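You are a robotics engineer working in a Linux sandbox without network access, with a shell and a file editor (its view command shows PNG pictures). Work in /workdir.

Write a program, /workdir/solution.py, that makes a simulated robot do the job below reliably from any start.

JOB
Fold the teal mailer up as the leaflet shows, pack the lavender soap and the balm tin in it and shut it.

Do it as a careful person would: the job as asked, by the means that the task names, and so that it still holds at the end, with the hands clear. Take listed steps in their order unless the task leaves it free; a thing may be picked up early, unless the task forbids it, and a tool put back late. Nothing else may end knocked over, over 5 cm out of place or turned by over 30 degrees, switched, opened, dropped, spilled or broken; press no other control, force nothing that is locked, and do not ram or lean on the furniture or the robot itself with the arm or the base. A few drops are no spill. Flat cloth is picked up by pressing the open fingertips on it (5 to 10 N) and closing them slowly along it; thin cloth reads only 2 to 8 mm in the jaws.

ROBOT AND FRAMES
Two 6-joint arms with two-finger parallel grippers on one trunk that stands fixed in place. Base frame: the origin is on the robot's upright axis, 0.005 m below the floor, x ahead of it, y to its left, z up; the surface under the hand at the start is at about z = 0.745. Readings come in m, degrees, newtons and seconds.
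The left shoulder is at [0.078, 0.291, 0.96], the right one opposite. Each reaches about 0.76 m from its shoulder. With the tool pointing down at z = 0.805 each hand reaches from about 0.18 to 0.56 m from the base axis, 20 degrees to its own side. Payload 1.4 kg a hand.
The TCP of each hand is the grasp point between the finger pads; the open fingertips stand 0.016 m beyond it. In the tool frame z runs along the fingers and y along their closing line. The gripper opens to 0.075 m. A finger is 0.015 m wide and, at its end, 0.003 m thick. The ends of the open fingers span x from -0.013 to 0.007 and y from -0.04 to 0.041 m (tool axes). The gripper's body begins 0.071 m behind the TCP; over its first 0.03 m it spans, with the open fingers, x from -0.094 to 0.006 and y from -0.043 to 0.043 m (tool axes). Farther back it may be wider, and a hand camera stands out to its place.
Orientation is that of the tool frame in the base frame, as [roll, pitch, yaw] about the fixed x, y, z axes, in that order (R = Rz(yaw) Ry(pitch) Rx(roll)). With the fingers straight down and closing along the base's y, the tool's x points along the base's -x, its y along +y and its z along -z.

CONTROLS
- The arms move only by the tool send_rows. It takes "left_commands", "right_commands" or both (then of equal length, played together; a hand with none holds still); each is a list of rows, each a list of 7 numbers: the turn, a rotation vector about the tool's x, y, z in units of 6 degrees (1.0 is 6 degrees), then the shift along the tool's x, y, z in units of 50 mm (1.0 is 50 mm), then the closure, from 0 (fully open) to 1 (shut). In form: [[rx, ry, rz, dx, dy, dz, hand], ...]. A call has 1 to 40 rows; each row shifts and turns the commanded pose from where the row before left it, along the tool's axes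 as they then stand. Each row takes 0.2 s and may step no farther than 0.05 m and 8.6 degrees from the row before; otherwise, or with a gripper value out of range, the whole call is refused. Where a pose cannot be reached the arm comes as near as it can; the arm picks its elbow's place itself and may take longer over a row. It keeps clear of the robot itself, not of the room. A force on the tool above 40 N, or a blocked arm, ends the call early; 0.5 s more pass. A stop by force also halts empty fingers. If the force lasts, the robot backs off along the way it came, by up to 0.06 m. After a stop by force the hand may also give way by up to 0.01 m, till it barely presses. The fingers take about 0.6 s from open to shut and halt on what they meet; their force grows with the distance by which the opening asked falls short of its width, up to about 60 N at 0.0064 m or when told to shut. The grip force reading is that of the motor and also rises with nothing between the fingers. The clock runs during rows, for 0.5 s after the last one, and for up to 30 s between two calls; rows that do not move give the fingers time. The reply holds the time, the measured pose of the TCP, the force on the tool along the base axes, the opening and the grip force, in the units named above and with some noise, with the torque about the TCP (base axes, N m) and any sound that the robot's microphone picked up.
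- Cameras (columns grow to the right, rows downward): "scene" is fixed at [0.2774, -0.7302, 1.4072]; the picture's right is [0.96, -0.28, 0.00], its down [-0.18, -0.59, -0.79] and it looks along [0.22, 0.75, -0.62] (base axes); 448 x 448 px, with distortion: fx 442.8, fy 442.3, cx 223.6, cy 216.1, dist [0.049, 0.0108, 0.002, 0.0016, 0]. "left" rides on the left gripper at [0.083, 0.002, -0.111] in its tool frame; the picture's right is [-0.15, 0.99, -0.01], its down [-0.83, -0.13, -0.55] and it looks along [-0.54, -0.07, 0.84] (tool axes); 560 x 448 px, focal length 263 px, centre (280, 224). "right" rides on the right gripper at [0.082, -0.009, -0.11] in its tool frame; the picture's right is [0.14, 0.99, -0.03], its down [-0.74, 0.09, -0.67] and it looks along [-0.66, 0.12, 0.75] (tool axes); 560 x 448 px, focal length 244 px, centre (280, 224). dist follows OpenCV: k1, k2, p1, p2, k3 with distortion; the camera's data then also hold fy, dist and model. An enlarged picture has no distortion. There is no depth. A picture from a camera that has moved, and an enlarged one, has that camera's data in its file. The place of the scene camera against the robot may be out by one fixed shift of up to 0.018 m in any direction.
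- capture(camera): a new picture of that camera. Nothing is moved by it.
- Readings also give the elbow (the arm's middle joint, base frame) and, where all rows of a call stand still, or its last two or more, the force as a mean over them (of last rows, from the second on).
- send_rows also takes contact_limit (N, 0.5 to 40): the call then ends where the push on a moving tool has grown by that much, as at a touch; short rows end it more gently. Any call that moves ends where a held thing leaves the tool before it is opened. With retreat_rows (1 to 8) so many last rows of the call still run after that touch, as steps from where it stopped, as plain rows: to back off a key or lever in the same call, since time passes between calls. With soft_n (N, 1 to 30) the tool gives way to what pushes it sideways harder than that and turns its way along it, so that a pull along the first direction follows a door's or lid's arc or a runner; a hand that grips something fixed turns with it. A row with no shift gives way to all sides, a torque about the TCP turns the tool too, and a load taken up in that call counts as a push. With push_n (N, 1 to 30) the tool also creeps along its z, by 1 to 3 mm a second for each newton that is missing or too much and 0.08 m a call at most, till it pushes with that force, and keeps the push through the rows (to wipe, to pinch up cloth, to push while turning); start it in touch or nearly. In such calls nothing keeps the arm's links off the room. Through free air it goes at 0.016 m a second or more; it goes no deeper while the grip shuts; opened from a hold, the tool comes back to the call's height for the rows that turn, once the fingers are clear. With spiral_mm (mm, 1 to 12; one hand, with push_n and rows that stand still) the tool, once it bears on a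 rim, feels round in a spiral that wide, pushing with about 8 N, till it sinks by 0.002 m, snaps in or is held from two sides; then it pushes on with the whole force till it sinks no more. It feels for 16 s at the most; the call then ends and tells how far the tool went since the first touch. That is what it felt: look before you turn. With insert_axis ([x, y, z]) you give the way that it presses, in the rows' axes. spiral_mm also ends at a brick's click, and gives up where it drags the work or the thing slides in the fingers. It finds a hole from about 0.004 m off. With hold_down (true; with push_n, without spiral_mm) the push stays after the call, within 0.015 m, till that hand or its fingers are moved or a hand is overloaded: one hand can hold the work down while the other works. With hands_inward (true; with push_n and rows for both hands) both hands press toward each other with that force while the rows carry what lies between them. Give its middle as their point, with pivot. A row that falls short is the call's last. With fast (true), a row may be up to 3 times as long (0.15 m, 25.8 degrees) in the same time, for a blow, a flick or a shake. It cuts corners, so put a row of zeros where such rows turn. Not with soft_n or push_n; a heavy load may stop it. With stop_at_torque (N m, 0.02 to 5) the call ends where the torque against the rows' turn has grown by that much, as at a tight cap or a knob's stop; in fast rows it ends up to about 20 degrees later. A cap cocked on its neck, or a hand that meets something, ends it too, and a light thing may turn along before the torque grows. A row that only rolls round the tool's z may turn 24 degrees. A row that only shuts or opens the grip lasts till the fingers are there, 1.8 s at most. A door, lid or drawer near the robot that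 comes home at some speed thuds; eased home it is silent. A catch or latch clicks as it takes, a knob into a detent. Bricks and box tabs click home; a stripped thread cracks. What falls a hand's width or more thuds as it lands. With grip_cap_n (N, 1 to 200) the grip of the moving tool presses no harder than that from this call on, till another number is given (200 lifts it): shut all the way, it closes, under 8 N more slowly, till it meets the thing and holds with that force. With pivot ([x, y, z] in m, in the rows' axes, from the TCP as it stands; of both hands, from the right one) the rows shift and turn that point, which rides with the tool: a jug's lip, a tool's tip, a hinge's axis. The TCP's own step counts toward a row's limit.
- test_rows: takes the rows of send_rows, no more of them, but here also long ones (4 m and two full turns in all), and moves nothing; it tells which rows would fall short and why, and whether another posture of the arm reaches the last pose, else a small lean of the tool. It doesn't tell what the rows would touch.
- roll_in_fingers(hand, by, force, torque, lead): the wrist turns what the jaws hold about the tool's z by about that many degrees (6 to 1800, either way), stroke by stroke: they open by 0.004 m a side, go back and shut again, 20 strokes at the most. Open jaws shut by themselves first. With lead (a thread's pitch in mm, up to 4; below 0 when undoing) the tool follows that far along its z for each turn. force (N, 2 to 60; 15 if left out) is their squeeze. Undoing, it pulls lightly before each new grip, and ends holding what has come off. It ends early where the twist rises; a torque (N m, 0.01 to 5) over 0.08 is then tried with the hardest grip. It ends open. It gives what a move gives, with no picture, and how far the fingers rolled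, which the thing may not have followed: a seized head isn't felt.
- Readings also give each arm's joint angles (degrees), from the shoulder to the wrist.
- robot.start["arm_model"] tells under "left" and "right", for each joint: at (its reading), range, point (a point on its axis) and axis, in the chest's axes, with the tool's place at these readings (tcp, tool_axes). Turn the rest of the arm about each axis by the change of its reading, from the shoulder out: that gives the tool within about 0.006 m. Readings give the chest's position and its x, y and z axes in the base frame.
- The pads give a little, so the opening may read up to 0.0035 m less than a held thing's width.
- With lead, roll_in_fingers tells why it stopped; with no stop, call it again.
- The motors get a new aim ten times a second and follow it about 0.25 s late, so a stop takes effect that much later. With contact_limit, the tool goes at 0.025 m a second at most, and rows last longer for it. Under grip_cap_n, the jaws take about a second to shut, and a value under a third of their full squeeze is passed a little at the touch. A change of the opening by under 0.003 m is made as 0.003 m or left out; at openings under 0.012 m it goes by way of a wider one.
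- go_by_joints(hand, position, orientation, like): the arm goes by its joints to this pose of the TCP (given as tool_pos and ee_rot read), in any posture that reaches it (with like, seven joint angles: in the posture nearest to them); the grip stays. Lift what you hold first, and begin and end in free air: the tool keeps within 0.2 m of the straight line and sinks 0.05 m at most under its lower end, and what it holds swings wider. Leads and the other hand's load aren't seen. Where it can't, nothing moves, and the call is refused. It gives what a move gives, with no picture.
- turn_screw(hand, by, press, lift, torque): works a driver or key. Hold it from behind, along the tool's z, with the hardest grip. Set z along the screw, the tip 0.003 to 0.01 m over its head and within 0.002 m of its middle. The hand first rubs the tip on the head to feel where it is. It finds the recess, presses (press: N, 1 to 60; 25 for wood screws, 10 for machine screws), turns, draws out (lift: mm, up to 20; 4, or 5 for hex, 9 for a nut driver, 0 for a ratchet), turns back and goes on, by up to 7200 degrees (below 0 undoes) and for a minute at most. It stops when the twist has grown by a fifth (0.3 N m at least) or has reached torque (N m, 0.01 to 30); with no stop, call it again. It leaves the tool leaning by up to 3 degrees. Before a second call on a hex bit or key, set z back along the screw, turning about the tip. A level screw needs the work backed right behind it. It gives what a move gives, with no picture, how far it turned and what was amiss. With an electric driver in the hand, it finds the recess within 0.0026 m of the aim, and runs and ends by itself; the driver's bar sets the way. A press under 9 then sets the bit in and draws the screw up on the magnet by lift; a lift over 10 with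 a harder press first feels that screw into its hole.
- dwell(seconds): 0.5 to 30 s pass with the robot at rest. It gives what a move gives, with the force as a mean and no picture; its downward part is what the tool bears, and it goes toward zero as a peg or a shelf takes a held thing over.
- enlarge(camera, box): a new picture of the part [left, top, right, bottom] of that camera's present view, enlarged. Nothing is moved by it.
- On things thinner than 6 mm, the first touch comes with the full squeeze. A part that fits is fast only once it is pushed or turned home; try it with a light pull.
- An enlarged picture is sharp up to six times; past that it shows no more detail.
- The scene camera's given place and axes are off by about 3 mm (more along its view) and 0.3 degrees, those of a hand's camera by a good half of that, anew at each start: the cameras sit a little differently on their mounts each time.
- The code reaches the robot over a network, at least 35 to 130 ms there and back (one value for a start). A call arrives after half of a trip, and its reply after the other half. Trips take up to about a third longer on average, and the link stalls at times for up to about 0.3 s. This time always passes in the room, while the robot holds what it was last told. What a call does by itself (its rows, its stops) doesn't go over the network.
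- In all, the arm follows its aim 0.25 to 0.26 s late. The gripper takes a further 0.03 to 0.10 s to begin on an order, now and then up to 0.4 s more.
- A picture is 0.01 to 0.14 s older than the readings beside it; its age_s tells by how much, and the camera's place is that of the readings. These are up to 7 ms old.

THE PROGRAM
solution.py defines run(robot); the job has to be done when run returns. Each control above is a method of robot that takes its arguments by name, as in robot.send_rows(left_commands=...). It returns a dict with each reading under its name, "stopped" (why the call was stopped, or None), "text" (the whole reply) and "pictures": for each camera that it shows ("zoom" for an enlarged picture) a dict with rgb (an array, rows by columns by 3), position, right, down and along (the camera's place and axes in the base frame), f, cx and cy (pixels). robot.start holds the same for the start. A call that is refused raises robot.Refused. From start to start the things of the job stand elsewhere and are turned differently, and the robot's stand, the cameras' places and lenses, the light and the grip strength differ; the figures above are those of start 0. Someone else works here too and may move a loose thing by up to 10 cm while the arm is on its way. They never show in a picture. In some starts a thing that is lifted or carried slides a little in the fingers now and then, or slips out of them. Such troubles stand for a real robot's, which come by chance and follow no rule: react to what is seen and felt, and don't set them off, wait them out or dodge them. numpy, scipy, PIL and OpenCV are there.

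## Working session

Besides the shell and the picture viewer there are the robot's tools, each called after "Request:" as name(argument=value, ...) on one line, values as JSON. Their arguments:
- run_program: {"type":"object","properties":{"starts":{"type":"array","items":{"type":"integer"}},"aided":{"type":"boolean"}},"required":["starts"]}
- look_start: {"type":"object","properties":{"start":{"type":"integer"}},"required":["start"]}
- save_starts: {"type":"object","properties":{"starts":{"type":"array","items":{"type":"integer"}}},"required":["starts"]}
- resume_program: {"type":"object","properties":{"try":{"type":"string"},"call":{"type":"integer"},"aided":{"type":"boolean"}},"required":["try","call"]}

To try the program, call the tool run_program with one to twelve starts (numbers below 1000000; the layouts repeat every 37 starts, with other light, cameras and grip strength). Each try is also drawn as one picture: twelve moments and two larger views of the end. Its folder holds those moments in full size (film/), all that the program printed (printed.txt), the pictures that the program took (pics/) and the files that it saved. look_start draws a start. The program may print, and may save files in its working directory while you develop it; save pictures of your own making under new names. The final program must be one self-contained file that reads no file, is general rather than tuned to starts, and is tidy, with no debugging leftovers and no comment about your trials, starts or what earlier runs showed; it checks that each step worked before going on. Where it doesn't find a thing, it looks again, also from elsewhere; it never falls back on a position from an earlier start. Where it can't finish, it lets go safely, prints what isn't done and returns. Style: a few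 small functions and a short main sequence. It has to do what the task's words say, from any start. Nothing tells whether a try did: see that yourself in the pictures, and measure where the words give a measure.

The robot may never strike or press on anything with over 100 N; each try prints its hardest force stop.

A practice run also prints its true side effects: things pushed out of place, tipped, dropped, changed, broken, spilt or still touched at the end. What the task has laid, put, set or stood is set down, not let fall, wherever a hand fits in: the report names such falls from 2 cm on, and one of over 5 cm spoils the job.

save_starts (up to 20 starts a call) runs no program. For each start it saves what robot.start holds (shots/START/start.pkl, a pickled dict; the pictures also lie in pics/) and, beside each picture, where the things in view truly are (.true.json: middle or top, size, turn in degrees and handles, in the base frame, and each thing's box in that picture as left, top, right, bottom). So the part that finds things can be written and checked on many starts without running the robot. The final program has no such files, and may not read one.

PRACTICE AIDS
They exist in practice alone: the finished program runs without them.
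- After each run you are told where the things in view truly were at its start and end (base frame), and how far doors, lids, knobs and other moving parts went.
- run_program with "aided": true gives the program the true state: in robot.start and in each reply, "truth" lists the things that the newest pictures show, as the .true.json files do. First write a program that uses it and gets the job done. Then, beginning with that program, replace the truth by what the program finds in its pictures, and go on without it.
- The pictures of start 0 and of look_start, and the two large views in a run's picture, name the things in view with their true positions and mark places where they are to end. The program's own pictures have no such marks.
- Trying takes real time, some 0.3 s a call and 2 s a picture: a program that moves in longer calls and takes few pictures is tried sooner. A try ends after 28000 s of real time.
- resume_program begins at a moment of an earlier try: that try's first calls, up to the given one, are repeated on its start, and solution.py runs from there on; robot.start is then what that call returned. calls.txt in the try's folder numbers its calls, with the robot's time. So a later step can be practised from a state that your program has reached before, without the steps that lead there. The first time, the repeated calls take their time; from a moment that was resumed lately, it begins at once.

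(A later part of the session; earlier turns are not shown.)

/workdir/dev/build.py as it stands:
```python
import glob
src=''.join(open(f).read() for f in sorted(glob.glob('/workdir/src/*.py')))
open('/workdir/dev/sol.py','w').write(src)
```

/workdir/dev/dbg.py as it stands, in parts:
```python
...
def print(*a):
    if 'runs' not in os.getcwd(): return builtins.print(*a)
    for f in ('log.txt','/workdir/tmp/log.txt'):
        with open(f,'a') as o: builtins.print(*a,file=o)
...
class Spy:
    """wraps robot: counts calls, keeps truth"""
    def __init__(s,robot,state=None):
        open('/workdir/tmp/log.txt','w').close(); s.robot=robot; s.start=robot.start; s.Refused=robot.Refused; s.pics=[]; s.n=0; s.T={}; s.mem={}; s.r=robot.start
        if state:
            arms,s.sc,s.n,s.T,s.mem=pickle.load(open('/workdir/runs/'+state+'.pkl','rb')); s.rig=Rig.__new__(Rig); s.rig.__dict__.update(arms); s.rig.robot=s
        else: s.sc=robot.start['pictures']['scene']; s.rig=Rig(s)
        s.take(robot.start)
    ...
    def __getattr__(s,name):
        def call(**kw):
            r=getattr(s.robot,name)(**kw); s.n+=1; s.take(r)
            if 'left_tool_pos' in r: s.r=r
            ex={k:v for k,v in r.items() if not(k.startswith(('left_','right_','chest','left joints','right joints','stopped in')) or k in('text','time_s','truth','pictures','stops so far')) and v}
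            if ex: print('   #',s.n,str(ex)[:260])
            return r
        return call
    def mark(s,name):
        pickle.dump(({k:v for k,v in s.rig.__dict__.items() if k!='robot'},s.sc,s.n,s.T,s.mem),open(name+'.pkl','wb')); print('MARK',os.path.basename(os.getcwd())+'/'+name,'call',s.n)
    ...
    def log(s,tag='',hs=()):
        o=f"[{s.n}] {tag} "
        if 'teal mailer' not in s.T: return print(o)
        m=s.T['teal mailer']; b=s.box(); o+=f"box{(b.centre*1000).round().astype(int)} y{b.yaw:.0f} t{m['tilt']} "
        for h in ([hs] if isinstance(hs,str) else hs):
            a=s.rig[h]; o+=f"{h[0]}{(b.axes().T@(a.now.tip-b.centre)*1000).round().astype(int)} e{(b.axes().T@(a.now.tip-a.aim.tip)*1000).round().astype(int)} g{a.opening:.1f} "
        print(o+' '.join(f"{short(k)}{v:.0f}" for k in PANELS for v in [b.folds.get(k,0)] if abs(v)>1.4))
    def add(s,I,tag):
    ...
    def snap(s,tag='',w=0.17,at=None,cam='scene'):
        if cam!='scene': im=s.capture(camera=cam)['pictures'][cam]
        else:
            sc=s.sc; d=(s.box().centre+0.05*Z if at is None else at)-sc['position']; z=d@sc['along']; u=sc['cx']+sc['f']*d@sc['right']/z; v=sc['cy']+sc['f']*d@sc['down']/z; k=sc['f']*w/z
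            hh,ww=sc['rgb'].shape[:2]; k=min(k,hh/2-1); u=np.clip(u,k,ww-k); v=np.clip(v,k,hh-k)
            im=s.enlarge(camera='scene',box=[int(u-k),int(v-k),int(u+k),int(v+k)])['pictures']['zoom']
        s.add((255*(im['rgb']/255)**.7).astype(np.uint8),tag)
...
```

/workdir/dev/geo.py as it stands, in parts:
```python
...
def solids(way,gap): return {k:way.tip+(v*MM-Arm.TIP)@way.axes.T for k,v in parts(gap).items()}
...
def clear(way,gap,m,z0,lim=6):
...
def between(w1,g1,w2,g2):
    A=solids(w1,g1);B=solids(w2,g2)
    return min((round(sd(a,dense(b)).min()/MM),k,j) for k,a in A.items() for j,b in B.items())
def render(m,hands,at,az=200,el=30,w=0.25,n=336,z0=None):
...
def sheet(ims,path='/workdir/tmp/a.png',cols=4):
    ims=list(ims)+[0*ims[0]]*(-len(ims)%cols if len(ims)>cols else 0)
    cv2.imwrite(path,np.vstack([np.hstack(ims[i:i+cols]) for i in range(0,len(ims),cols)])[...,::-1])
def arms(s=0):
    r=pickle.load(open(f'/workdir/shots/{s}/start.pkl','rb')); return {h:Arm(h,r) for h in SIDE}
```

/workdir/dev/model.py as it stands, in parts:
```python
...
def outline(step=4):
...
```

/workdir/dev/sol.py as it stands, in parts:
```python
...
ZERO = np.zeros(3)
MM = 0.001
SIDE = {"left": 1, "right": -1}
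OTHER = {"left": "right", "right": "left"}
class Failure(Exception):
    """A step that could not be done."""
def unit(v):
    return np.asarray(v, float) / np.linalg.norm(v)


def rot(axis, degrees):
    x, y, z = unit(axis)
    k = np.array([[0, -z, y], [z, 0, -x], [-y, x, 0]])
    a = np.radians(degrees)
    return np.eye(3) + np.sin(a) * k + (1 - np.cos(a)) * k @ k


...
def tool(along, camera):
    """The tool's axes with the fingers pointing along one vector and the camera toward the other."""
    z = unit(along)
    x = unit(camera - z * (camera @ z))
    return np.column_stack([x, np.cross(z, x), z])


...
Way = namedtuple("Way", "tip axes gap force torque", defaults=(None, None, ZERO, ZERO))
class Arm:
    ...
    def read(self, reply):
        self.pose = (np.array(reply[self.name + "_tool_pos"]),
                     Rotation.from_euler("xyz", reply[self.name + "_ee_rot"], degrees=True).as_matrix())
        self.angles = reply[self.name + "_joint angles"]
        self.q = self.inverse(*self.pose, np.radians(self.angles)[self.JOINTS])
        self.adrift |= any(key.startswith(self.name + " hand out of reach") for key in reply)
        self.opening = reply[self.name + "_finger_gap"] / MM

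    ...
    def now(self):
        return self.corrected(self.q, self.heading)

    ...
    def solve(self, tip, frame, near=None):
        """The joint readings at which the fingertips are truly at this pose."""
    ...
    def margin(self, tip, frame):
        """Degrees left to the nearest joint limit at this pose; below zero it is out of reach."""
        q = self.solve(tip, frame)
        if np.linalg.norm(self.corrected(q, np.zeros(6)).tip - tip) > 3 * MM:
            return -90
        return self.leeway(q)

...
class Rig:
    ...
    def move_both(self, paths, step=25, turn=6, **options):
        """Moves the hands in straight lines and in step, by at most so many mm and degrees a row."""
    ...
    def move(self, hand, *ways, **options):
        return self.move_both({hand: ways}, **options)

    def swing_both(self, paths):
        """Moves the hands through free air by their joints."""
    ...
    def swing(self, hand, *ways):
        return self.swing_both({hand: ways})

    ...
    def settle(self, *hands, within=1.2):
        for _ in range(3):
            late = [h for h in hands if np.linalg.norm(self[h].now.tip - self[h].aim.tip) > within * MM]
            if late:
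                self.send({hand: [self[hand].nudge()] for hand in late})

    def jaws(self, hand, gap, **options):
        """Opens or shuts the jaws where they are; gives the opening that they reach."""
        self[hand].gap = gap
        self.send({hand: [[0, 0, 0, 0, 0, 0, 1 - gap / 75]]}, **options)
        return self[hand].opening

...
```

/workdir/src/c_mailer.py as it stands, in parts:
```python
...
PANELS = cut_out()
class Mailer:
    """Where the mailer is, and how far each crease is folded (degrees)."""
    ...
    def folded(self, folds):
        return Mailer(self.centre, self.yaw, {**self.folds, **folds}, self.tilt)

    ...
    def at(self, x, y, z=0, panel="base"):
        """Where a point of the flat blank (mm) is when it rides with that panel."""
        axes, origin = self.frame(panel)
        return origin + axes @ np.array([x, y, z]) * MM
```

Request:
resume_program(try="025_start0", call=100, aided=true)

```text
start 0: the program ran to its end; ended at 205 s after 15 calls; force stops 0; side effects: none; picture: runs/033_start0/film.png
truly, at the start (base frame, m): teal mailer middle [0.424, 0.087, 0.747], turned 111.0 degrees; lavender soap middle [0.304, -0.266, 0.756], turned 176.0 degrees; teal mailer inside top [0.421, 0.086, 0.748], turned 111.0 degrees; balm tin middle [0.436, 0.391, 0.754], turned -72.0 degrees; teal mailer right back ear middle [0.304, 0.159, 0.747], turned to 0.0 degrees (shut 90.0, open 0.0); teal mailer right lid wing middle [0.224, 0.119, 0.747], turned to 0.0 degrees (shut 90.0, open 0.0); teal mailer right outer wall middle [0.382, 0.201, 0.747], turned to -0.0 degrees (shut 90.0, open 0.0); teal mailer right wall top middle [0.369, 0.234, 0.747], turned to 0.0 degrees (shut 90.0, open 0.0); teal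 mailer back wall middle [0.341, 0.056, 0.747], turned to -0.0 degrees (shut 90.0, open 0.0); teal mailer left lid wing middle [0.295, -0.07, 0.747], turned to 0.0 degrees (shut 90.0, open 0.0); teal mailer right inner wall middle [0.357, 0.267, 0.747], turned to 0.0 degrees (shut 90.0, open 0.0); teal mailer lid middle [0.259, 0.025, 0.747], turned to -0.0 degrees (shut 90.0, open 0.0); teal mailer tuck flap middle [0.181, -0.005, 0.747], turned to -0.0 degrees (shut 90.0, open 0.0); teal mailer left back ear middle [0.381, -0.047, 0.747], turned to 0.0 degrees (shut 90.0, open 0.0); teal mailer right front ear middle [0.468, 0.221, 0.747], turned to -0.0 degrees (shut 90.0, open 0.0); teal mailer front wall middle [0.507, 0.119, 0.747], turned to 0.0 degrees (shut 90.0, open 0.0)
truly, at the end (base frame, m): teal mailer middle [0.388, 0.078, 0.747], turned 176.0 degrees; lavender soap middle [0.475, -0.416, 0.756], turned 143.0 degrees; teal mailer inside top [0.388, 0.074, 0.748], turned 176.0 degrees; balm tin middle [0.436, 0.391, 0.754], turned -72.0 degrees; teal mailer back wall middle [0.382, -0.011, 0.747], turned to -0.0 degrees (shut 90.0, open 0.0); teal mailer right front ear middle [0.285, 0.173, 0.747], turned to 0.0 degrees (shut 90.0, open 0.0); teal mailer front wall middle [0.394, 0.167, 0.747], turned to 0.0 degrees (shut 90.0, open 0.0); teal mailer left back ear middle [0.492, -0.017, 0.747], turned to 0.1 degrees (shut 90.0, open 0.0); teal mailer lid middle [0.376, -0.098, 0.747], turned to 0.1 degrees (shut 90.0, open 0.0); teal mailer right outer wall middle [0.268, 0.087, 0.747], turned to 0.0 degrees (shut 90.0, open 0.0); teal mailer left lid wing middle [0.477, -0.105, 0.747], turned to 0.1 degrees (shut 90.0, open 0.0); teal mailer right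 wall top middle [0.232, 0.089, 0.747], turned to 0.1 degrees (shut 90.0, open 0.0); teal mailer left outer wall middle [0.509, 0.07, 0.747], turned to 0.0 degrees (shut 90.0, open 0.0); teal mailer right back ear middle [0.272, -0.002, 0.747], turned to 0.1 degrees (shut 90.0, open 0.0); teal mailer right inner wall middle [0.197, 0.092, 0.747], turned to 0.0 degrees (shut 90.0, open 0.0); teal mailer right lid wing middle [0.275, -0.091, 0.747], turned to 0.0 degrees (shut 90.0, open 0.0)
truly, parts that move: teal mailer right back ear turns from 90 (shut) to 0 (open) degrees: 0 at the start, 0 to 0.1 on the way, 0.1 at the end; teal mailer right lid wing turns from 90 (shut) to 0 (open) degrees: 0 at the start, 0 to 0 on the way, 0 at the end; teal mailer right outer wall turns from 90 (shut) to 0 (open) degrees: -0 at the start, -0 to -0 on the way, 0 at the end; teal mailer right wall top turns from 90 (shut) to 0 (open) degrees: 0 at the start, 0 to 0.1 on the way, 0.1 at the end; teal mailer back wall turns from 90 (shut) to 0 (open) degrees: -0 at the start, -0 to -0 on the way, -0 at the end; teal mailer left lid wing turns from 90 (shut) to 0 (open) degrees: 0 at the start, 0 to 0.1 on the way, 0.1 at the end; teal mailer right inner wall turns from 90 (shut) to 0 (open) degrees: 0 at the start, 0 to 0 on the way, 0 at the end; teal mailer lid turns from 90 (shut) to 0 (open) degrees: -0 at the start, -0 to 0.2 on the way, 0.1 at the end
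```

```bash
cd /workdir && cat tmp/log.txt
```

```text
[102] 12 [0.8 0.  1.3] [-0.2 -0.2  0.2] box[391  80 747] y148 t0 l[ 13 -97  10] e[ 4  3 -2] g0.0 r[ -6 104   8] e[ 2  4 -4] g11.9 
[103] 0 [0.5 0.4 3.1] [-0.3 -1.2  4.1] box[391  80 747] y148 t0 l[ 10 -98   2] e[2 2 2] g0.0 r[ -6 101   3] e[2 1 3] g0.0 
[104] 0 [1.2 0.4 9.2] [-2.7  1.5 13.1] box[391  80 747] y148 t0 l[ 12 -97   1] e[4 3 1] g0.0 r[ -8 102   2] e[0 3 2] g0.0 
[105] 1 [ 6.3 -0.9  7.1] [-5.6  3.9 13.5] box[391  80 747] y148 t0 l[ 14 -96   2] e[-8  0  2] g0.0 r[ -9 104   2] e[9 3 2] g0.0 
[106] 2 [ 6.9 -0.9  5.7] [-6.5  0.9 11. ] box[391  78 747] y152 t0 l[ 18 -94   2] e[-12   0   2] g0.0 r[-11 103   2] e[9 4 2] g0.0 
[107] 3 [ 5.6 -0.6  6.7] [-6.9 -0.5 12.4] box[390  76 747] y157 t0 l[ 24 -91   2] e[-10   2   2] g0.0 r[-15 103   2] e[7 4 2] g0.0 
[108] 4 [5.5 0.6 6.9] [-6.3  0.4 14. ] box[389  75 747] y161 t0 l[ 31 -88   2] e[-9  4  2] g0.0 r[-17 103   2] e[7 6 2] g0.0 
[109] 5 [5.9 0.6 9.1] [-6.9 -0.3 10.5] box[388  75 747] y165 t0 l[ 34 -85   2] e[-13   4   2] g0.0 r[-20 103   2] e[9 7 2] g0.0 
[110] 6 [5.5 1.2 8. ] [-7.4 -2.2 13.7] box[388  75 747] y169 t0 l[ 42 -80   2] e[-12   6   2] g0.0 r[-20 103   2] e[10  8  2] g0.0 
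[111] 7 [6.2 2.5 9. ] [-7.  -2.9 13.1] box[388  76 747] y172 t0 l[ 49 -75   2] e[-13   7   2] g0.0 r[-21 103   2] e[12  8  2] g0.0 
[112] 8 [6.4 2.2 9.3] [-7.9 -3.1 13.8] box[388  78 747] y176 t0 l[ 58 -68   2] e[-12   7   2] g0.0 r[-23 102   2] e[12  8  2] g0.0 
[115] end [ 0.3  0.6 -0.5] [ 0.4  0.5 -1.1] box[388  78 747] y176 t0 l[ 66 -73  89] e[-4  3 -1] g0.0 r[-37  94  89] e[-3  0 -1] g0.0 
```

```bash
cd /workdir
cat > src/e_ops.py <<'E'


# ---------------------------------------------------------------- steps

def wrap(degrees):
    return (degrees + 180) % 360 - 180


def reaching(arm, tip, gap=None, force=ZERO):
    """A waypoint with the fingers down, leaning out from the shoulder as far as the reach asks."""
    out = (tip - arm.points[0]) * [1, 1, 0]
    lean = np.clip((np.linalg.norm(out) - 0.34) / 0.3, 0, 0.65)
    return Way(tip, tool(lean * unit(out) - np.sqrt(1 - lean ** 2) * Z, -out), gap, force)


def back_off(way, distance):
    """The waypoint drawn back along its fingers (mm)."""
    return Way(way.tip - way.axes[:, 2] * distance * MM, way.axes, way.gap)


def raised(way, height):
    return Way(way.tip + height * MM * Z, way.axes, way.gap)


def slide(rig, box, goal):
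    """Drags the flat blank under a fingertip of each hand, set as far apart as they can be."""
    turn = wrap(goal.yaw - box.yaw)
    tracks = np.array([box.centre + t * (goal.centre - box.centre) + SPOTS @ rot(Z, box.yaw + t * turn).T
                       for t in np.linspace(0, 1, 9)])
    stray = np.maximum(np.abs(tracks[..., 0] - 0.41).max(0) - 0.1, 0)
    paths = {}
    for hand, s in SIDE.items():
        tips = tracks[:, np.argmax(s * tracks[4, :, 1] - 5 * stray)]
        paths[hand] = [reaching(rig[hand], tip, 0, 4.5 * unit(ahead + 1e-6) - 8 * Z)
                       for tip, ahead in zip(tips, np.gradient(tips, axis=0))]
    rig.swing_both({hand: [raised(ways[0], 90)] for hand, ways in paths.items()})
    rig.move_both({hand: [raised(ways[0], height) for height in (12, 6, 0)] for hand, ways in paths.items()})
    rig.move_both(paths, step=12)
    rig.move_both({hand: [raised(rig[hand].now, height) for height in (-4, 4, 90)] for hand in SIDE})


def line_up(rig, eyes):
    """Slides the blank to the middle with its lid to one side; gives the hand at its front."""
    hand = "left" if np.cos(np.radians(eyes.box.yaw)) < 0 else "right"
    for _ in range(6):
        box = eyes.box
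        turn = wrap(90 + SIDE[hand] * 75 - box.yaw)
        goal = Mailer(box.centre * Z, box.yaw + turn / np.ceil(abs(turn) / 55 + 0.01))
        span = SPOTS @ goal.axes().T
        goal.centre += 0.365 * X - (span.max(0) + span.min(0)) / 2
        if abs(turn) < 7 and np.linalg.norm(goal.centre - box.centre) < 20 * MM:
            return hand
        slide(rig, box, goal)
        eyes.look(goal)
    raise Failure("the blank does not slide into place")


def hold_down(rig, hand, way):
    rig.swing(hand, raised(way, 110))
    rig.move(hand, raised(way, 10))
    rig.move(hand, raised(way, 0), way._replace(force=way.force * Z), step=4)


def let_go(rig, hand, height=110):
    rig.move(hand, *[raised(rig[hand].now, h) for h in (-3, 5, height)])


def pry(rig, hand, holder, crease, edge, angle, push):
    """Presses a fingertip against a flat flap's edge and lifts it about its crease."""
    out = unit(edge - crease)
    axis = np.cross(out, Z)
    axes = tool(-Z, -np.sign(axis[0]) * axis)
    foot = edge - 1.5 * MM * Z
    beside = Way(foot + 7 * MM * out, axes, 0)
    rig.swing(hand, raised(beside, 70))
    rig.move(hand, raised(beside, 10), step=12)
    rig.settle(hand)
    rig.move(hand, beside, beside._replace(force=-Z), step=2)
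    foot = foot - 0.32 * push * MM * out
    rig.move_both({hand: [Way(beside.tip - 4 * MM * out, force=-3 * out - Z), Way(foot, force=-push * out - Z)],
                   OTHER[hand]: [holder, holder._replace(force=holder.force + 0.4 * push * out)]}, step=1)
    arc = [Way(crease + rot(axis, a) @ (foot - crease), rot(axis, a / 3) @ axes, 0,
               push * rot(axis, a) @ (min(a / 30, 0.33) * Z - out)) for a in np.linspace(0, angle, 30)]
    rig.move(hand, *arc, step=3)
    tip = rig[hand].now.tip
    rig.move(hand, Way(tip), Way(tip + 30 * MM * unit(tip - crease)), step=10)


def face_grip(box, panel, x, y, z=0, gap=0):
    """The jaws across a panel at the front or the lid's end, from its free edge."""
    near = -np.sign(box.axes()[0, 0]) * X
    return Way(box.at(x, y, z, panel), box.axes(panel) @ tool(-np.sign(y) * Y - 0.36 * near, near), gap)


def raise_front(rig, eyes, hand):
    box, s = eyes.box, SIDE[hand]
    x = -28 * s
    holder = Way(box.at(x, 0), box.axes() @ rot(X, -40) @ tool(-Z, s * X), 0, -26 * Z)
    hold_down(rig, OTHER[hand], holder)
    box = eyes.look(box)
    pry(rig, hand, holder, box.at(x, -56.5), box.at(x, -121.5), 45, 14)
    box = eyes.look(box.folded({"front": 12}))
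    grip = face_grip(box.folded({"front": 30}), "front", x, -91, 8, 30)

    def lower_tip(y, z):
        return Way(box.at(x + s * 8, y + 7.5, z + 13), grip.axes, 30)

    rig.move(hand, lower_tip(-150, 50), lower_tip(-135, 6))
    rig.settle(hand)
    rig.move(hand, lower_tip(-128, 2), lower_tip(-108, 2), lower_tip(-100, 16), grip, step=6)
    rig.jaws(hand, 0, grip_cap_n=40)
    let_go(rig, OTHER[hand], 60)
    rig.swing(OTHER[hand], parked(OTHER[hand], box))
    rig.move(hand, *[face_grip(box.folded({"front": a}), "front", x, -91)._replace(force=-4 * Z)
                     for a in [*range(35, 155, 5), *range(140, 70, -10)]], step=5)
    rig.jaws(hand, 40)
    rig.move(hand, back_off(rig[hand].aim, 80))
    return eyes.look(box.folded({"front": 75}))


def parked(hand, box):
    s = SIDE[hand]
    return Way(np.array([0.3, s * 0.3, box.centre[2] + 0.2]), tool(-Z, s * Y - X), 75)
E
cat >> src/c_mailer.py <<'E'


def on_blank(x, y):
    return any(cv2.pointPolygonTest(np.float32(panel[3]), (x, y), False) >= 0 for panel in PANELS.values())


# Places well inside the flat blank's outline.
SPOTS = MM * np.array([(x, y, 0) for x in range(-210, 211, 15) for y in range(-105, 280, 15)
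                       if all(on_blank(x + i, y + j) for i in (-12, 12) for j in (-12, 12))])
E
python3 dev/build.py
cat >> dev/dbg.py <<'E'
class TrueEyes:
    def __init__(s,d): s.d=d; s.box=d.box()
    def look(s,*a,**k):
        s.box=s.d.box(); s.d.log('look',list(SIDE)); return s.box
E
cat > tmp/t1.py <<'E'
import sys; sys.path.insert(0,'/workdir/dev')
from geo import *
A=arms(0); z=.747
m=Mailer([0,0,z],165); span=SPOTS@m.axes().T; m.centre+=.365*X-(span.max(0)+span.min(0))/2; print(m.centre*1e3)
ims=[]
for B,L in((15,12),(40,12),(70,10),(95,5),(110,-10),(125,-25),(142,-40),(142,-52),(142,-20)):
    b=m.folded({'front':75,'back':B,'lid':L}); w=face_grip(b,'tuck',0,250)
    hold=Way(b.at(0,15),b.axes()@rot(X,20)@tool(-Z,X),0)
    print(B,L,A['right'].margin(w.tip,w.axes),np.degrees(A['right'].solve(w.tip,w.axes)),clear(hold,0,b,z-.0015),between(w,3,hold,0))
    ims.append(render(b,[(hold,0),(w,3)],b.centre+.1*Z,165,10,.3))
sheet(ims[:8])
E
python3 tmp/t1.py
```

```text
[365.   73.9 747. ]
15 12 2.9333608488937077 [ -2.2  21.  170.3 -62.6  41.9  48.7] ['f1:table 0', 'f1:base -1', 'f-1:table 1', 'f-1:base -1'] (156, 'f-1', 'cam')
40 12 26.992613868115125 [ 23.3 -13.7 146.3   6.3  75.7  50.4] ['f1:table 0', 'f1:base -1', 'f-1:table 1', 'f-1:base -1'] (116, 'f-1', 'plate')
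70 10 35.64861328449604 [ 44.9  12.9  96.9  50.6 102.3  59.7] ['f1:table 0', 'f1:base -1', 'f-1:table 1', 'f-1:base -1'] (82, 'f-1', 'plate')
95 5 -90 [ 53.2  68.5   1.  111.1 112.2  66.7] ['f1:table 0', 'f1:base -1', 'f-1:table 1', 'f-1:base -1'] (33, 'plate', 'wrist')
110 -10 -90 [ 53.9  67.6   5.2 108.1 112.1  67.5] ['f1:table 0', 'f1:base -1', 'f-1:table 1', 'f-1:base -1', 'plate:lid -3', 'plate:wing- -3'] (27, 'f1', 'wrist')
125 -25 -90 [ 54.5  69.8   3.6 107.7 112.1  68.2] ['f1:table 0', 'f1:base -1', 'f-1:table 1', 'f-1:base -1', 'plate:lid -13', 'plate:wing- -13', 'motor:lid -0'] (10, 'f1', 'wrist')
142 -40 -90 [ 55.5  72.6   3.1 107.8 112.7  69.2] ['f1:table 0', 'f1:base -1', 'F1:back 3', 'F1:lid 3', 'F1:wing- 6', 'f-1:table 1', 'f-1:base -1', 'f-1:back 4', 'F-1:back -6', 'F-1:lid -9', 'F-1:wing- -2', 'plate:lid -14', 'plate:wing- -13', 'motor:lid -16', 'motor:tuck -11', 'motor:wing- 5', 'cam:lid -1', 'cam:tuck 3', 'cam:wing+ -1', 'wrist:tuck -6'] (-6, 'F1', 'wrist')
142 -52 11.108580165485778 [ 52.8  45.3  50.6  75.2 108.4  66.5] ['f1:table 0', 'f1:base -1', 'F1:back 3', 'F1:lid 3', 'f-1:table 1', 'f-1:base -1', 'f-1:back 4', 'F-1:back -6', 'F-1:lid -6', 'F-1:wing- -2', 'plate:lid -14', 'plate:wing- -14', 'motor:lid -3'] (21, 'F1', 'wrist')
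142 -20 -90 [ 58.6  80.3   3.2 120.8 117.   73.7] ['f1:table 0', 'f1:base -1', 'F1:back 3', 'F1:lid -4', 'F1:wing- -2', 'f-1:table 1', 'f-1:base -1', 'f-1:back 4', 'F-1:back -6', 'F-1:lid -6', 'F-1:wing- 0', 'plate:lid -13', 'plate:wing- -13', 'motor:lid -19', 'motor:tuck -13', 'motor:wing- 3', 'cam:lid -2', 'cam:tuck 3', 'cam:wing+ -3', 'wrist:tuck -3'] (-6, 'F-1', 'wrist')
```

```bash
cd /workdir && cat > tmp/t1.py <<'E'
import sys; sys.path.insert(0,'/workdir/dev')
from geo import *
import itertools
A=arms(0); z=.747
res=[]
for yaw,cy,lean,gx in itertools.product((165,180,195),(.074,.03,-.02),(15,25,35,45),(-30,10)):
    m=Mailer([.365,cy,z],yaw); mg=[]; wx=[]
    for B,L in((15,12),(40,12),(70,10),(95,5),(110,-5),(125,-15),(142,-30)):
        b=m.folded({'front':75,'back':B,'lid':L}); w=Way(b.at(gx,245,0,'tuck'),b.axes('tuck')@tool(-Y-np.tan(np.radians(lean))*X,X))
        mg.append(A['right'].margin(w.tip,w.axes)); wx.append(solids(w,0)['cam'][:,0].min())
    res.append((round(min(mg)),yaw,cy,lean,gx,np.round(mg),round(min(wx[2:]),3)))
for r in sorted(res,key=lambda r:-r[0])[:30]: print(r)
E
python3 tmp/t1.py
```

```text
(33, 195, 0.074, 45, -30, array([33., 41., 62., 52., 46., 38., 34.]), np.float64(0.203))
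(29, 195, 0.074, 45, 10, array([29., 32., 53., 50., 46., 38., 35.]), np.float64(0.164))
(27, 195, 0.03, 45, -30, array([27., 40., 55., 54., 49., 44., 42.]), np.float64(0.203))
(25, 195, 0.03, 45, 10, array([25., 31., 47., 52., 47., 42., 40.]), np.float64(0.164))
(22, 195, 0.03, 35, -30, array([22., 51., 60., 42., 35., 28., 24.]), np.float64(0.208))
(21, 195, 0.03, 35, 10, array([21., 43., 58., 43., 36., 29., 26.]), np.float64(0.169))
(21, 195, -0.02, 25, 10, array([21., 45., 48., 34., 29., 23., 21.]), np.float64(0.18))
(21, 195, -0.02, 45, -30, array([21., 41., 49., 57., 51., 45., 43.]), np.float64(0.203))
(19, 180, -0.02, 45, -30, array([19., 22., 45., 48., 44., 37., 34.]), np.float64(0.215))
(19, 195, -0.02, 35, -30, array([19., 46., 61., 48., 43., 38., 36.]), np.float64(0.208))
(19, 195, -0.02, 45, 10, array([19., 32., 41., 55., 49., 44., 41.]), np.float64(0.164))
(18, 195, -0.02, 25, -30, array([20., 45., 46., 32., 26., 20., 18.]), np.float64(0.219))
(18, 195, -0.02, 35, 10, array([18., 45., 53., 48., 43., 38., 36.]), np.float64(0.169))
(17, 180, -0.02, 35, -30, array([23., 33., 55., 38., 30., 21., 17.]), np.float64(0.224))
(17, 180, -0.02, 35, 10, array([22., 25., 48., 37., 29., 21., 17.]), np.float64(0.184))
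(14, 195, 0.074, 35, 10, array([25., 43., 60., 37., 29., 19., 14.]), np.float64(0.169))
(13, 180, 0.03, 45, -30, array([13., 22., 52., 45., 36., 25., 20.]), np.float64(0.215))
(12, 180, -0.02, 45, 10, array([12., 14., 39., 46., 41., 33., 30.]), np.float64(0.175))
(8, 195, 0.03, 25, 10, array([21., 48., 47., 28., 21., 13.,  8.]), np.float64(0.18))
(5, 180, 0.03, 45, 10, array([ 5., 15., 46., 42., 33., 23., 18.]), np.float64(0.175))
(5, 195, -0.02, 15, 10, array([19., 38., 34., 20., 14.,  8.,  5.]), np.float64(0.195))
(4, 180, -0.02, 25, 10, array([21., 36., 48., 25., 17.,  8.,  4.]), np.float64(0.198))
(2, 180, 0.03, 35, 10, array([16., 24., 55., 30., 20.,  9.,  2.]), np.float64(0.184))
(-1, 180, -0.02, 25, -30, array([21., 45., 48., 25., 16.,  5., -1.]), np.float64(0.238))
(-6, 165, -0.02, 35, -30, array([ 4., 17., 53., 25., 15.,  2., -6.]), np.float64(0.196))
(-6, 165, -0.02, 35, 10, array([-4., 11., 49., 22., 13.,  1., -6.]), np.float64(0.157))
(-6, 195, -0.02, 15, -30, array([17., 36., 31., 16.,  9.,  0., -6.]), np.float64(0.234))
(-7, 180, 0.074, 45, 10, array([-5., 17., 54., 35., 24.,  9., -7.]), np.float64(0.175))
(-15, 165, -0.02, 45, -30, array([-15.,   8.,  45.,  35.,  25.,  14.,   9.]), np.float64(0.189))
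(-15, 180, -0.02, 15, 10, array([ 23.,  48.,  37.,  14.,   6.,  -6., -15.]), np.float64(0.216))
```

```bash
cd /workdir && python3 - <<'E'
s=open('src/e_ops.py').read()
s=s.replace('''def face_grip(box, panel, x, y, z=0, gap=0):''','''def face_grip(box, panel, x, y, z=0, gap=0, lean=0.36):''').replace("Y - 0.36 * near","Y - lean * near")
s=s.replace('''    rig.jaws(hand, 40)
    rig.move(hand, back_off(rig[hand].aim, 80))
    return eyes.look(box.folded({"front": 75}))
''','''    box = Mailer([0.365, s * 0.045, box.centre[2]], 90 + s * 103, {"front": 77})
    rig.move(hand, face_grip(box, "front", x, -91), step=10, turn=4)
    rig.jaws(hand, 40)
    rig.move(hand, back_off(rig[hand].aim, 80))
    return eyes.look(box)
''')
open('src/e_ops.py','w').write(s)
E
python3 dev/build.py; cat > solution.py <<'E'
import sys; sys.path.insert(0,'/workdir/dev')
from dbg import *
def run(robot):
    d=Spy(robot,'025_start0/a'); rig=d.rig; eyes=TrueEyes(d)
    hand=line_up(rig,eyes); d.mark('a')
    raise_front(rig,eyes,hand); d.mark('b'); d.snap()
E
```

```text
(no output)
```

Request:
resume_program(try="025_start0", call=100, aided=true)

```text
start 0: the program ran to its end; ended at 248 s after 29 calls; force stops 0; side effects: none; picture: runs/034_start0/film.png
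truly, at the start (base frame, m): teal mailer middle [0.424, 0.087, 0.747], turned 111.0 degrees; lavender soap middle [0.304, -0.266, 0.756], turned 176.0 degrees; teal mailer inside top [0.421, 0.086, 0.748], turned 111.0 degrees; balm tin middle [0.436, 0.391, 0.754], turned -72.0 degrees; teal mailer right back ear middle [0.304, 0.159, 0.747], turned to 0.0 degrees (shut 90.0, open 0.0); teal mailer right lid wing middle [0.224, 0.119, 0.747], turned to 0.0 degrees (shut 90.0, open 0.0); teal mailer right outer wall middle [0.382, 0.201, 0.747], turned to -0.0 degrees (shut 90.0, open 0.0); teal mailer right wall top middle [0.369, 0.234, 0.747], turned to 0.0 degrees (shut 90.0, open 0.0); teal mailer back wall middle [0.341, 0.056, 0.747], turned to -0.0 degrees (shut 90.0, open 0.0); teal mailer left lid wing middle [0.295, -0.07, 0.747], turned to 0.0 degrees (shut 90.0, open 0.0); teal mailer right inner wall middle [0.357, 0.267, 0.747], turned to 0.0 degrees (shut 90.0, open 0.0); teal mailer lid middle [0.259, 0.025, 0.747], turned to -0.0 degrees (shut 90.0, open 0.0); teal mailer tuck flap middle [0.181, -0.005, 0.747], turned to -0.0 degrees (shut 90.0, open 0.0); teal mailer left back ear middle [0.381, -0.047, 0.747], turned to 0.0 degrees (shut 90.0, open 0.0); teal mailer right front ear middle [0.468, 0.221, 0.747], turned to -0.0 degrees (shut 90.0, open 0.0); teal mailer front wall middle [0.507, 0.119, 0.747], turned to 0.0 degrees (shut 90.0, open 0.0)
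truly, at the end (base frame, m): teal mailer middle [0.369, 0.045, 0.747], turned -168.0 degrees; lavender soap middle [0.475, -0.416, 0.756], turned 143.0 degrees; balm tin middle [0.436, 0.391, 0.754], turned -72.0 degrees; teal mailer front wall middle [0.355, 0.11, 0.777], turned to 71.4 degrees (shut 90.0, open 0.0); teal mailer right front ear middle [0.248, 0.086, 0.776], turned to -1.1 degrees (shut 90.0, open 0.0); teal mailer left front ear middle [0.462, 0.134, 0.776], turned to -1.1 degrees (shut 90.0, open 0.0); teal mailer right outer wall middle [0.251, 0.019, 0.747], turned to 0.3 degrees (shut 90.0, open 0.0); teal mailer left outer wall middle [0.488, 0.071, 0.747], turned to 0.3 degrees (shut 90.0, open 0.0); teal mailer right wall top middle [0.216, 0.011, 0.747], turned to 0.1 degrees (shut 90.0, open 0.0); teal mailer back wall middle [0.389, -0.042, 0.747], turned to -0.0 degrees (shut 90.0, open 0.0); teal mailer left wall top middle [0.523, 0.079, 0.747], turned to 0.1 degrees (shut 90.0, open 0.0); teal mailer right inner wall middle [0.182, 0.003, 0.747], turned to 0.0 degrees (shut 90.0, open 0.0); teal mailer right back ear middle [0.281, -0.065, 0.747], turned to 0.1 degrees (shut 90.0, open 0.0); teal mailer left back ear middle [0.496, -0.017, 0.747], turned to 0.3 degrees (shut 90.0, open 0.0); teal mailer left inner wall middle [0.557, 0.086, 0.748], turned to 0.1 degrees (shut 90.0, open 0.0); teal mailer right lid wing middle [0.309, -0.15, 0.747], turned to 0.0 degrees (shut 90.0, open 0.0)
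truly, parts that move: teal mailer right back ear turns from 90 (shut) to 0 (open) degrees: 0 at the start, 0 to 0.1 on the way, 0.1 at the end; teal mailer right lid wing turns from 90 (shut) to 0 (open) degrees: 0 at the start, 0 to 0 on the way, 0 at the end; teal mailer right outer wall turns from 90 (shut) to 0 (open) degrees: -0 at the start, -0 to 0.3 on the way, 0.3 at the end; teal mailer right wall top turns from 90 (shut) to 0 (open) degrees: 0 at the start, 0 to 0.1 on the way, 0.1 at the end; teal mailer back wall turns from 90 (shut) to 0 (open) degrees: -0 at the start, -0 to 0.1 on the way, -0 at the end; teal mailer left lid wing turns from 90 (shut) to 0 (open) degrees: 0 at the start, 0 to 0.1 on the way, 0.1 at the end; teal mailer right inner wall turns from 90 (shut) to 0 (open) degrees: 0 at the start, 0 to 0 on the way, 0 at the end; teal mailer lid turns from 90 (shut) to 0 (open) degrees: -0 at the start, -0 to 0.2 on the way, -0 at the end
```

```bash
cd /workdir && cat tmp/log.txt
```

```text
[104] look box[372  74 747] y163 t0 l[ 80 -95  91] e[-4  0  0] g0.0 r[-68 243  89] e[-4  0 -1] g0.0 
MARK 034_start0/a call 104
[107] look box[372  74 747] y164 t0 l[ 85 -96  92] e[ 0 -1  1] g0.0 r[-22   1   0] e[6 0 0] g0.0 
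[116] look box[372  74 747] y164 t0 l[ -25 -127   58] e[ 3 -3 -1] g0.0 r[-16   3  -5] e[12  3 -5] g0.0 F15
[128] look box[369  45 747] y-168 t0 l[  2 -82 107] e[-2  0  0] g40.3 r[145 323 200] e[3 1 0] g74.5 F71
MARK 034_start0/b call 128
```

```bash
cd /workdir && cat >> src/e_ops.py <<'E'


def raise_back(rig, eyes, hand):
    box, s = eyes.box, -SIDE[hand]
    x = -25 * s
    holder = Way(box.at(x, 15), box.axes() @ rot(X, 20) @ tool(-Z, s * X), 0, -14 * Z)
    hold_down(rig, OTHER[hand], holder)
    box = eyes.look(box)
    pry(rig, hand, holder, box.at(x, 56.5), box.at(x, 290.3), 45, 6)
    box = eyes.look(box.folded({"back": 12, "lid": 8}))
E
python3 dev/build.py; cat > solution.py <<'E'
import sys; sys.path.insert(0,'/workdir/dev')
from dbg import *
def run(robot):
    d=Spy(robot,'034_start0/b'); rig=d.rig; eyes=TrueEyes(d); d.verbose=True
    raise_back(rig,eyes,'right'); d.mark('a'); d.snap()
E
python3 - <<'E'
s=open('dev/dbg.py').read()
s=s.replace("            return r\n        return call","            if s.verbose and name=='send_rows': s.log('.',[h for h in SIDE if h+'_commands' in kw])\n            return r\n        return call").replace("s.pics=[]; s.n=0;","s.pics=[]; s.verbose=False; s.n=0;")
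s=s.replace("g{a.opening:.1f} \"","f{(b.axes().T@s.r[h+'_wrist_force']).round().astype(int)} g{a.opening:.1f} \"")
s=s.replace("print(o+' '.join(","print(' '.join(o.split()).replace('[ ','[')+' '+' '.join(")
open('dev/dbg.py','w').write(s)
E
```

```text
(no output)
```

Request:
resume_program(try="034_start0", call=128, aided=true)

```text
start 0: the program ran to its end; ended at 285 s after 15 calls; force stops 0; side effects: gift is still touched; picture: runs/035_start0/film.png
truly, at the start (base frame, m): teal mailer middle [0.424, 0.087, 0.747], turned 111.0 degrees; lavender soap middle [0.304, -0.266, 0.756], turned 176.0 degrees; teal mailer inside top [0.421, 0.086, 0.748], turned 111.0 degrees; balm tin middle [0.436, 0.391, 0.754], turned -72.0 degrees; teal mailer right back ear middle [0.304, 0.159, 0.747], turned to 0.0 degrees (shut 90.0, open 0.0); teal mailer right lid wing middle [0.224, 0.119, 0.747], turned to 0.0 degrees (shut 90.0, open 0.0); teal mailer right outer wall middle [0.382, 0.201, 0.747], turned to -0.0 degrees (shut 90.0, open 0.0); teal mailer right wall top middle [0.369, 0.234, 0.747], turned to 0.0 degrees (shut 90.0, open 0.0); teal mailer back wall middle [0.341, 0.056, 0.747], turned to -0.0 degrees (shut 90.0, open 0.0); teal mailer left lid wing middle [0.295, -0.07, 0.747], turned to 0.0 degrees (shut 90.0, open 0.0); teal mailer right inner wall middle [0.357, 0.267, 0.747], turned to 0.0 degrees (shut 90.0, open 0.0); teal mailer lid middle [0.259, 0.025, 0.747], turned to -0.0 degrees (shut 90.0, open 0.0); teal mailer tuck flap middle [0.181, -0.005, 0.747], turned to -0.0 degrees (shut 90.0, open 0.0); teal mailer left back ear middle [0.381, -0.047, 0.747], turned to 0.0 degrees (shut 90.0, open 0.0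); teal mailer right front ear middle [0.468, 0.221, 0.747], turned to -0.0 degrees (shut 90.0, open 0.0); teal mailer front wall middle [0.507, 0.119, 0.747], turned to 0.0 degrees (shut 90.0, open 0.0)
truly, at the end (base frame, m): teal mailer middle [0.369, 0.045, 0.747], turned -168.0 degrees; lavender soap middle [0.475, -0.416, 0.756], turned 143.0 degrees; teal mailer inside top [0.37, 0.041, 0.748], turned -168.0 degrees; balm tin middle [0.436, 0.391, 0.754], turned -72.0 degrees; teal mailer front wall middle [0.355, 0.11, 0.777], turned to 71.3 degrees (shut 90.0, open 0.0); teal mailer back wall middle [0.389, -0.042, 0.747], turned to -0.0 degrees (shut 90.0, open 0.0); teal mailer left outer wall middle [0.488, 0.071, 0.747], turned to 0.3 degrees (shut 90.0, open 0.0); teal mailer left front ear middle [0.462, 0.134, 0.776], turned to -1.1 degrees (shut 90.0, open 0.0); teal mailer left back ear middle [0.496, -0.017, 0.747], turned to 0.3 degrees (shut 90.0, open 0.0); teal mailer left wall top middle [0.523, 0.079, 0.747], turned to 0.1 degrees (shut 90.0, open 0.0); teal mailer right outer wall middle [0.251, 0.019, 0.747], turned to 0.2 degrees (shut 90.0, open 0.0); teal mailer right front ear middle [0.248, 0.086, 0.776], turned to -1.1 degrees (shut 90.0, open 0.0); teal mailer tuck flap middle [0.424, -0.202, 0.791], turned to 0.6 degrees (shut 90.0, open 0.0); teal mailer right back ear middle [0.281, -0.065, 0.747], turned to 0.1 degrees (shut 90.0, open 0.0); teal mailer lid middle [0.407, -0.125, 0.764], turned to 18.3 degrees (shut 90.0, open 0.0); teal mailer left inner wall middle [0.557, 0.086, 0.748], turned to 0.1 degrees (shut 90.0, open 0.0)
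truly, parts that move: teal mailer right back ear turns from 90 (shut) to 0 (open) degrees: 0 at the start, 0 to 0.1 on the way, 0.1 at the end; teal mailer right lid wing turns from 90 (shut) to 0 (open) degrees: 0 at the start, 0 to 0 on the way, 0 at the end; teal mailer right outer wall turns from 90 (shut) to 0 (open) degrees: -0 at the start, -0 to 0.3 on the way, 0.2 at the end; teal mailer right wall top turns from 90 (shut) to 0 (open) degrees: 0 at the start, 0 to 0.1 on the way, 0.1 at the end; teal mailer back wall turns from 90 (shut) to 0 (open) degrees: -0 at the start, -0 to 9.4 on the way, -0 at the end; teal mailer left lid wing turns from 90 (shut) to 0 (open) degrees: 0 at the start, 0 to 0.3 on the way, 0.3 at the end; teal mailer right inner wall turns from 90 (shut) to 0 (open) degrees: 0 at the start, 0 to 0 on the way, 0 at the end; teal mailer lid turns from 90 (shut) to 0 (open) degrees: -0 at the start, -0 to 48 on the way, 18.3 at the end
```

```bash
cd /workdir && cat tmp/log.txt
```

```text
[129] . box[369 45 747] y-168 t0 l[3 -81 107] e[28 -96 -3] f[3 -2 0] g40.3 F71
[130] . box[369 45 747] y-168 t0 l[-24 12 106] e[1 -3 96] f[0 0 0] g0.0 F71
[131] . box[369 45 747] y-168 t0 l[-19 10 5] e[6 -5 5] f[0 0 15] g0.0 F71
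[131] look box[369 45 747] y-168 t0 l[-23 12 0] e[2 -3 0] f[0 0 15] g0.0 r[146 323 200] e[4 1 0] f[-2 -1 1] g74.5 F71
[132] . box[369 45 747] y-168 t0 r[146 323 200] e[171 26 131] f[2 0 0] g74.5 F71
[133] . box[369 45 747] y-168 t0 r[-22 298 66] e[3 0 57] f[-1 0 1] g44.4 F71
[134] . box[369 45 747] y-168 t0 r[-22 296 6] e[3 -1 -3] f[0 0 0] g17.4 F71
[135] . box[369 45 747] y-168 t0 r[-27 299 8] e[-2 1 -1] f[-2 1 0] g0.0 F71
[136] . box[369 45 747] y-168 t0 r[-22 296 7] e[3 -1 -2] f[1 1 -1] g0.0 F71
[137] . box[369 45 747] y-168 t0 r[-21 297 8] e[4 -1 9] f[0 0 5] g0.0 F71
[138] . box[369 45 747] y-168 t0 l[-23 12 0] e[2 -3 0] f[0 -3 16] g0.0 r[-23 297 -4] e[2 8 -3] f[-2 7 7] g0.0 F71
[139] . box[369 45 747] y-168 t0 r[-24 290 -4] e[1 69 -167] f[0 6 0] g0.0 F71 B9 L13 T6
[140] . box[369 45 747] y-168 t0 r[-25 274 79] e[0 52 -84] f[1 5 2] g0.0 F71 B6 L48 T7
[141] . box[369 45 747] y-168 t0 r[-26 217 144] e[-1 -5 -19] f[3 2 0] g0.0 F71 L18
[142] . box[369 45 747] y-168 t0 r[-26 197 153] e[0 -21 -22] f[-1 -1 -1] g0.0 F71 L18
[142] look box[369 45 747] y-168 t0 l[-22 14 0] e[3 -1 0] f[1 -4 16] g0.0 r[-28 218 173] e[-1 0 -2] f[-1 -1 -1] g0.0 F71 L18
MARK 035_start0/a call 142
```

```bash
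cd /workdir && python3 - <<'E'
s=open('dev/dbg.py').read()
s=s.replace("            if s.verbose and name=='send_rows': s.log(","            if s.verbose and name=='send_rows': [a.read(r) for a in s.rig.arms.values()]; s.log(")
open('dev/dbg.py','w').write(s)
E
cat > solution.py <<'E'
import sys; sys.path.insert(0,'/workdir/dev')
from dbg import *
def run(robot):
    d=Spy(robot,'035_start0/a'); rig=d.rig; eyes=TrueEyes(d); d.verbose=True
    hand='right'; box=eyes.box; x=-25
    def grip(back,lid,gap=0,down=0): return face_grip(box.folded({'back':back,'lid':lid,'tuck':0}),'tuck',x,250,0,gap,0.84)._replace(force=-down*Z)
    g=grip(0,25,75); out=g._replace(tip=g.tip+box.axes()@Y*70*MM)
    rig.swing(hand,raised(out,40)); rig.move(hand,out,g,step=12); rig.jaws(hand,0); d.snap()
    rig.move(hand,*[grip(b,25-b/6) for b in range(5,50,5)],step=12)
    rig.move(hand,*[grip(b,25-b/6,0,(b-45)/12) for b in range(50,96,5)],step=12); d.snap()
    o=OTHER[hand]; rig.move(o,raised(rig[o].now,-3),raised(rig[o].now,5),back_off(rig[o].now,110)); rig.swing(o,parked(o,box))
    for b in range(100,160,10): rig.move(hand,grip(b,9-(b-95)*.7,0,5),step=8)
    d.snap()
    rig.move(hand,grip(125,-15,0,3),grip(100,-10,0,2),grip(78,-5),step=10); d.snap(); d.mark('a')
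E
```

```text
(no output)
```

Request:
resume_program(try="035_start0", call=142, aided=true)

```text
start 0: the program ran to its end; ended at 321 s after 19 calls; force stops 0; side effects: gift flap is still touched; picture: runs/036_start0/film.png
truly, at the start (base frame, m): teal mailer middle [0.424, 0.087, 0.747], turned 111.0 degrees; lavender soap middle [0.304, -0.266, 0.756], turned 176.0 degrees; teal mailer inside top [0.421, 0.086, 0.748], turned 111.0 degrees; balm tin middle [0.436, 0.391, 0.754], turned -72.0 degrees; teal mailer right back ear middle [0.304, 0.159, 0.747], turned to 0.0 degrees (shut 90.0, open 0.0); teal mailer right lid wing middle [0.224, 0.119, 0.747], turned to 0.0 degrees (shut 90.0, open 0.0); teal mailer right outer wall middle [0.382, 0.201, 0.747], turned to -0.0 degrees (shut 90.0, open 0.0); teal mailer right wall top middle [0.369, 0.234, 0.747], turned to 0.0 degrees (shut 90.0, open 0.0); teal mailer back wall middle [0.341, 0.056, 0.747], turned to -0.0 degrees (shut 90.0, open 0.0); teal mailer left lid wing middle [0.295, -0.07, 0.747], turned to 0.0 degrees (shut 90.0, open 0.0); teal mailer right inner wall middle [0.357, 0.267, 0.747], turned to 0.0 degrees (shut 90.0, open 0.0); teal mailer lid middle [0.259, 0.025, 0.747], turned to -0.0 degrees (shut 90.0, open 0.0); teal mailer tuck flap middle [0.181, -0.005, 0.747], turned to -0.0 degrees (shut 90.0, open 0.0); teal mailer left back ear middle [0.381, -0.047, 0.747], turned to 0.0 degrees (shut 90.0, open 0.0); teal mailer right front ear middle [0.468, 0.221, 0.747], turned to -0.0 degrees (shut 90.0, open 0.0); teal mailer front wall middle [0.507, 0.119, 0.747], turned to 0.0 degrees (shut 90.0, open 0.0)
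truly, at the end (base frame, m): teal mailer middle [0.369, 0.052, 0.758], turned -168.0 degrees; lavender soap middle [0.475, -0.416, 0.756], turned 143.0 degrees; teal mailer inside top [0.369, 0.048, 0.76], turned -168.0 degrees; balm tin middle [0.436, 0.391, 0.754], turned -72.0 degrees; teal mailer tuck flap middle [0.404, -0.105, 0.933], turned to -1.9 degrees (shut 90.0, open 0.0); teal mailer lid middle [0.397, -0.074, 0.856], turned to 31.9 degrees (shut 90.0, open 0.0); teal mailer left lid wing middle [0.495, -0.053, 0.855], turned to 0.3 degrees (shut 90.0, open 0.0); teal mailer right lid wing middle [0.298, -0.095, 0.858], turned to 0.0 degrees (shut 90.0, open 0.0); teal mailer back wall middle [0.386, -0.028, 0.786], turned to 27.2 degrees (shut 90.0, open 0.0); teal mailer left back ear middle [0.493, -0.005, 0.783], turned to 0.3 degrees (shut 90.0, open 0.0); teal mailer right back ear middle [0.278, -0.05, 0.787], turned to 0.1 degrees (shut 90.0, open 0.0); teal mailer left outer wall middle [0.487, 0.077, 0.756], turned to 1.0 degrees (shut 90.0, open 0.0); teal mailer front wall middle [0.354, 0.122, 0.777], turned to 70.2 degrees (shut 90.0, open 0.0); teal mailer left wall top middle [0.522, 0.084, 0.756], turned to 0.5 degrees (shut 90.0, open 0.0); teal mailer right outer wall middle [0.25, 0.027, 0.76], turned to -0.0 degrees (shut 90.0, open 0.0); teal mailer right front ear middle [0.247, 0.099, 0.777], turned to -1.1 degrees (shut 90.0, open 0.0)
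truly, parts that move: teal mailer right back ear turns from 90 (shut) to 0 (open) degrees: 0 at the start, 0 to 0.1 on the way, 0.1 at the end; teal mailer right lid wing turns from 90 (shut) to 0 (open) degrees: 0 at the start, 0 to 0 on the way, 0 at the end; teal mailer right outer wall turns from 90 (shut) to 0 (open) degrees: -0 at the start, -0.1 to 0.3 on the way, -0 at the end; teal mailer right wall top turns from 90 (shut) to 0 (open) degrees: 0 at the start, 0 to 0.1 on the way, 0.1 at the end; teal mailer back wall turns from 90 (shut) to 0 (open) degrees: -0 at the start, -0 to 61.2 on the way, 27.2 at the end; teal mailer left lid wing turns from 90 (shut) to 0 (open) degrees: 0 at the start, 0 to 0.3 on the way, 0.3 at the end; teal mailer right inner wall turns from 90 (shut) to 0 (open) degrees: 0 at the start, 0 to 0 on the way, 0 at the end; teal mailer lid turns from 90 (shut) to 0 (open) degrees: -0 at the start, -0 to 75 on the way, 31.9 at the end
```

```bash
cd /workdir && cat tmp/log.txt
```

```text
[143] . box[369 45 747] y-168 t0 r[-22 309 87] e[3 1 -8] f[-3 2 -1] g74.5 F71 L18
[144] . box[369 45 747] y-168 t0 r[-23 234 51] e[2 -4 -3] f[-1 0 -1] g74.5 F71 L18
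[145] . box[369 45 747] y-168 t0 r[-26 236 53] e[-1 -2 -1] f[-1 1 0] g2.6 F71 L24
[147] . box[369 43 747] y-168 t0 r[-26 164 148] e[1 5 -12] f[-2 -1 -4] g2.6 F71 B30 L36 T-3
   # 148 {'right hand out of reach, approached as far as the arm can': 'row 18 (row 18: the arm would meet the other arm; short by 0.006 m and 2.0 degrees)'}
[148] . box[369 42 747] y-169 t0 r[-28 52 181] e[-2 36 -9] f[-2 3 0] g2.6 F71 B61 L45 T-5
   # 150 {'left hand out of reach, approached as far as the arm can': 'row 2 (row 2: the arm would meet the other arm; short by 0.018 m and 1.0 degrees)'}
[150] . box[362 51 747] y-169 t0 l[-27 25 3] e[1 42 -99] f[-1 0 1] g0.0 F71 B58 L46 T-2
[152] . box[350 78 748] y-168 t1 l[2 -225 199] e[-1 3 0] f[-1 0 1] g74.8 F70 B49 L46 T5
[153] . box[346 92 748] y-167 t1 r[-31 87 176] e[6 25 -11] f[1 2 1] g2.6 F70 B49 L46 T6
[154] . box[346 92 748] y-167 t1 r[-32 72 174] e[5 28 -8] f[1 3 2] g2.6 F70 B48 L54 T2
[155] . box[348 100 747] y-167 t0 r[-30 63 172] e[4 27 -4] f[2 4 2] g2.6 F70 B48 L59
[156] . box[348 101 747] y-167 t0 r[-30 48 164] e[3 27 -3] f[2 4 1] g2.6 F70 B46 L69 T-4
   # 157 {'right hand out of reach, approached as far as the arm can': 'row 3 (row 3: the arm would meet the other arm; short by 0.006 m and 1.0 degrees)'}
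[157] . box[348 102 747] y-168 t0 r[-30 42 159] e[3 34 3] f[1 4 3] g2.6 F70 B44 L75 T-6
   # 158 {'right hand out of reach, approached as far as the arm can': 'row 1 (row 1: the arm would meet the other arm; short by 0.007 m and 1.0 degrees)'}
[158] . box[348 102 747] y-168 t0 r[-30 42 159] e[-3 38 19] f[1 4 2] g2.6 F70 B44 L75 T-6
[160] . box[368 50 757] y-168 t9 r[-29 157 164] e[-3 45 -12] f[-1 -1 0] g2.6 F70 B27 L33 T-2
MARK 036_start0/a call 161
```

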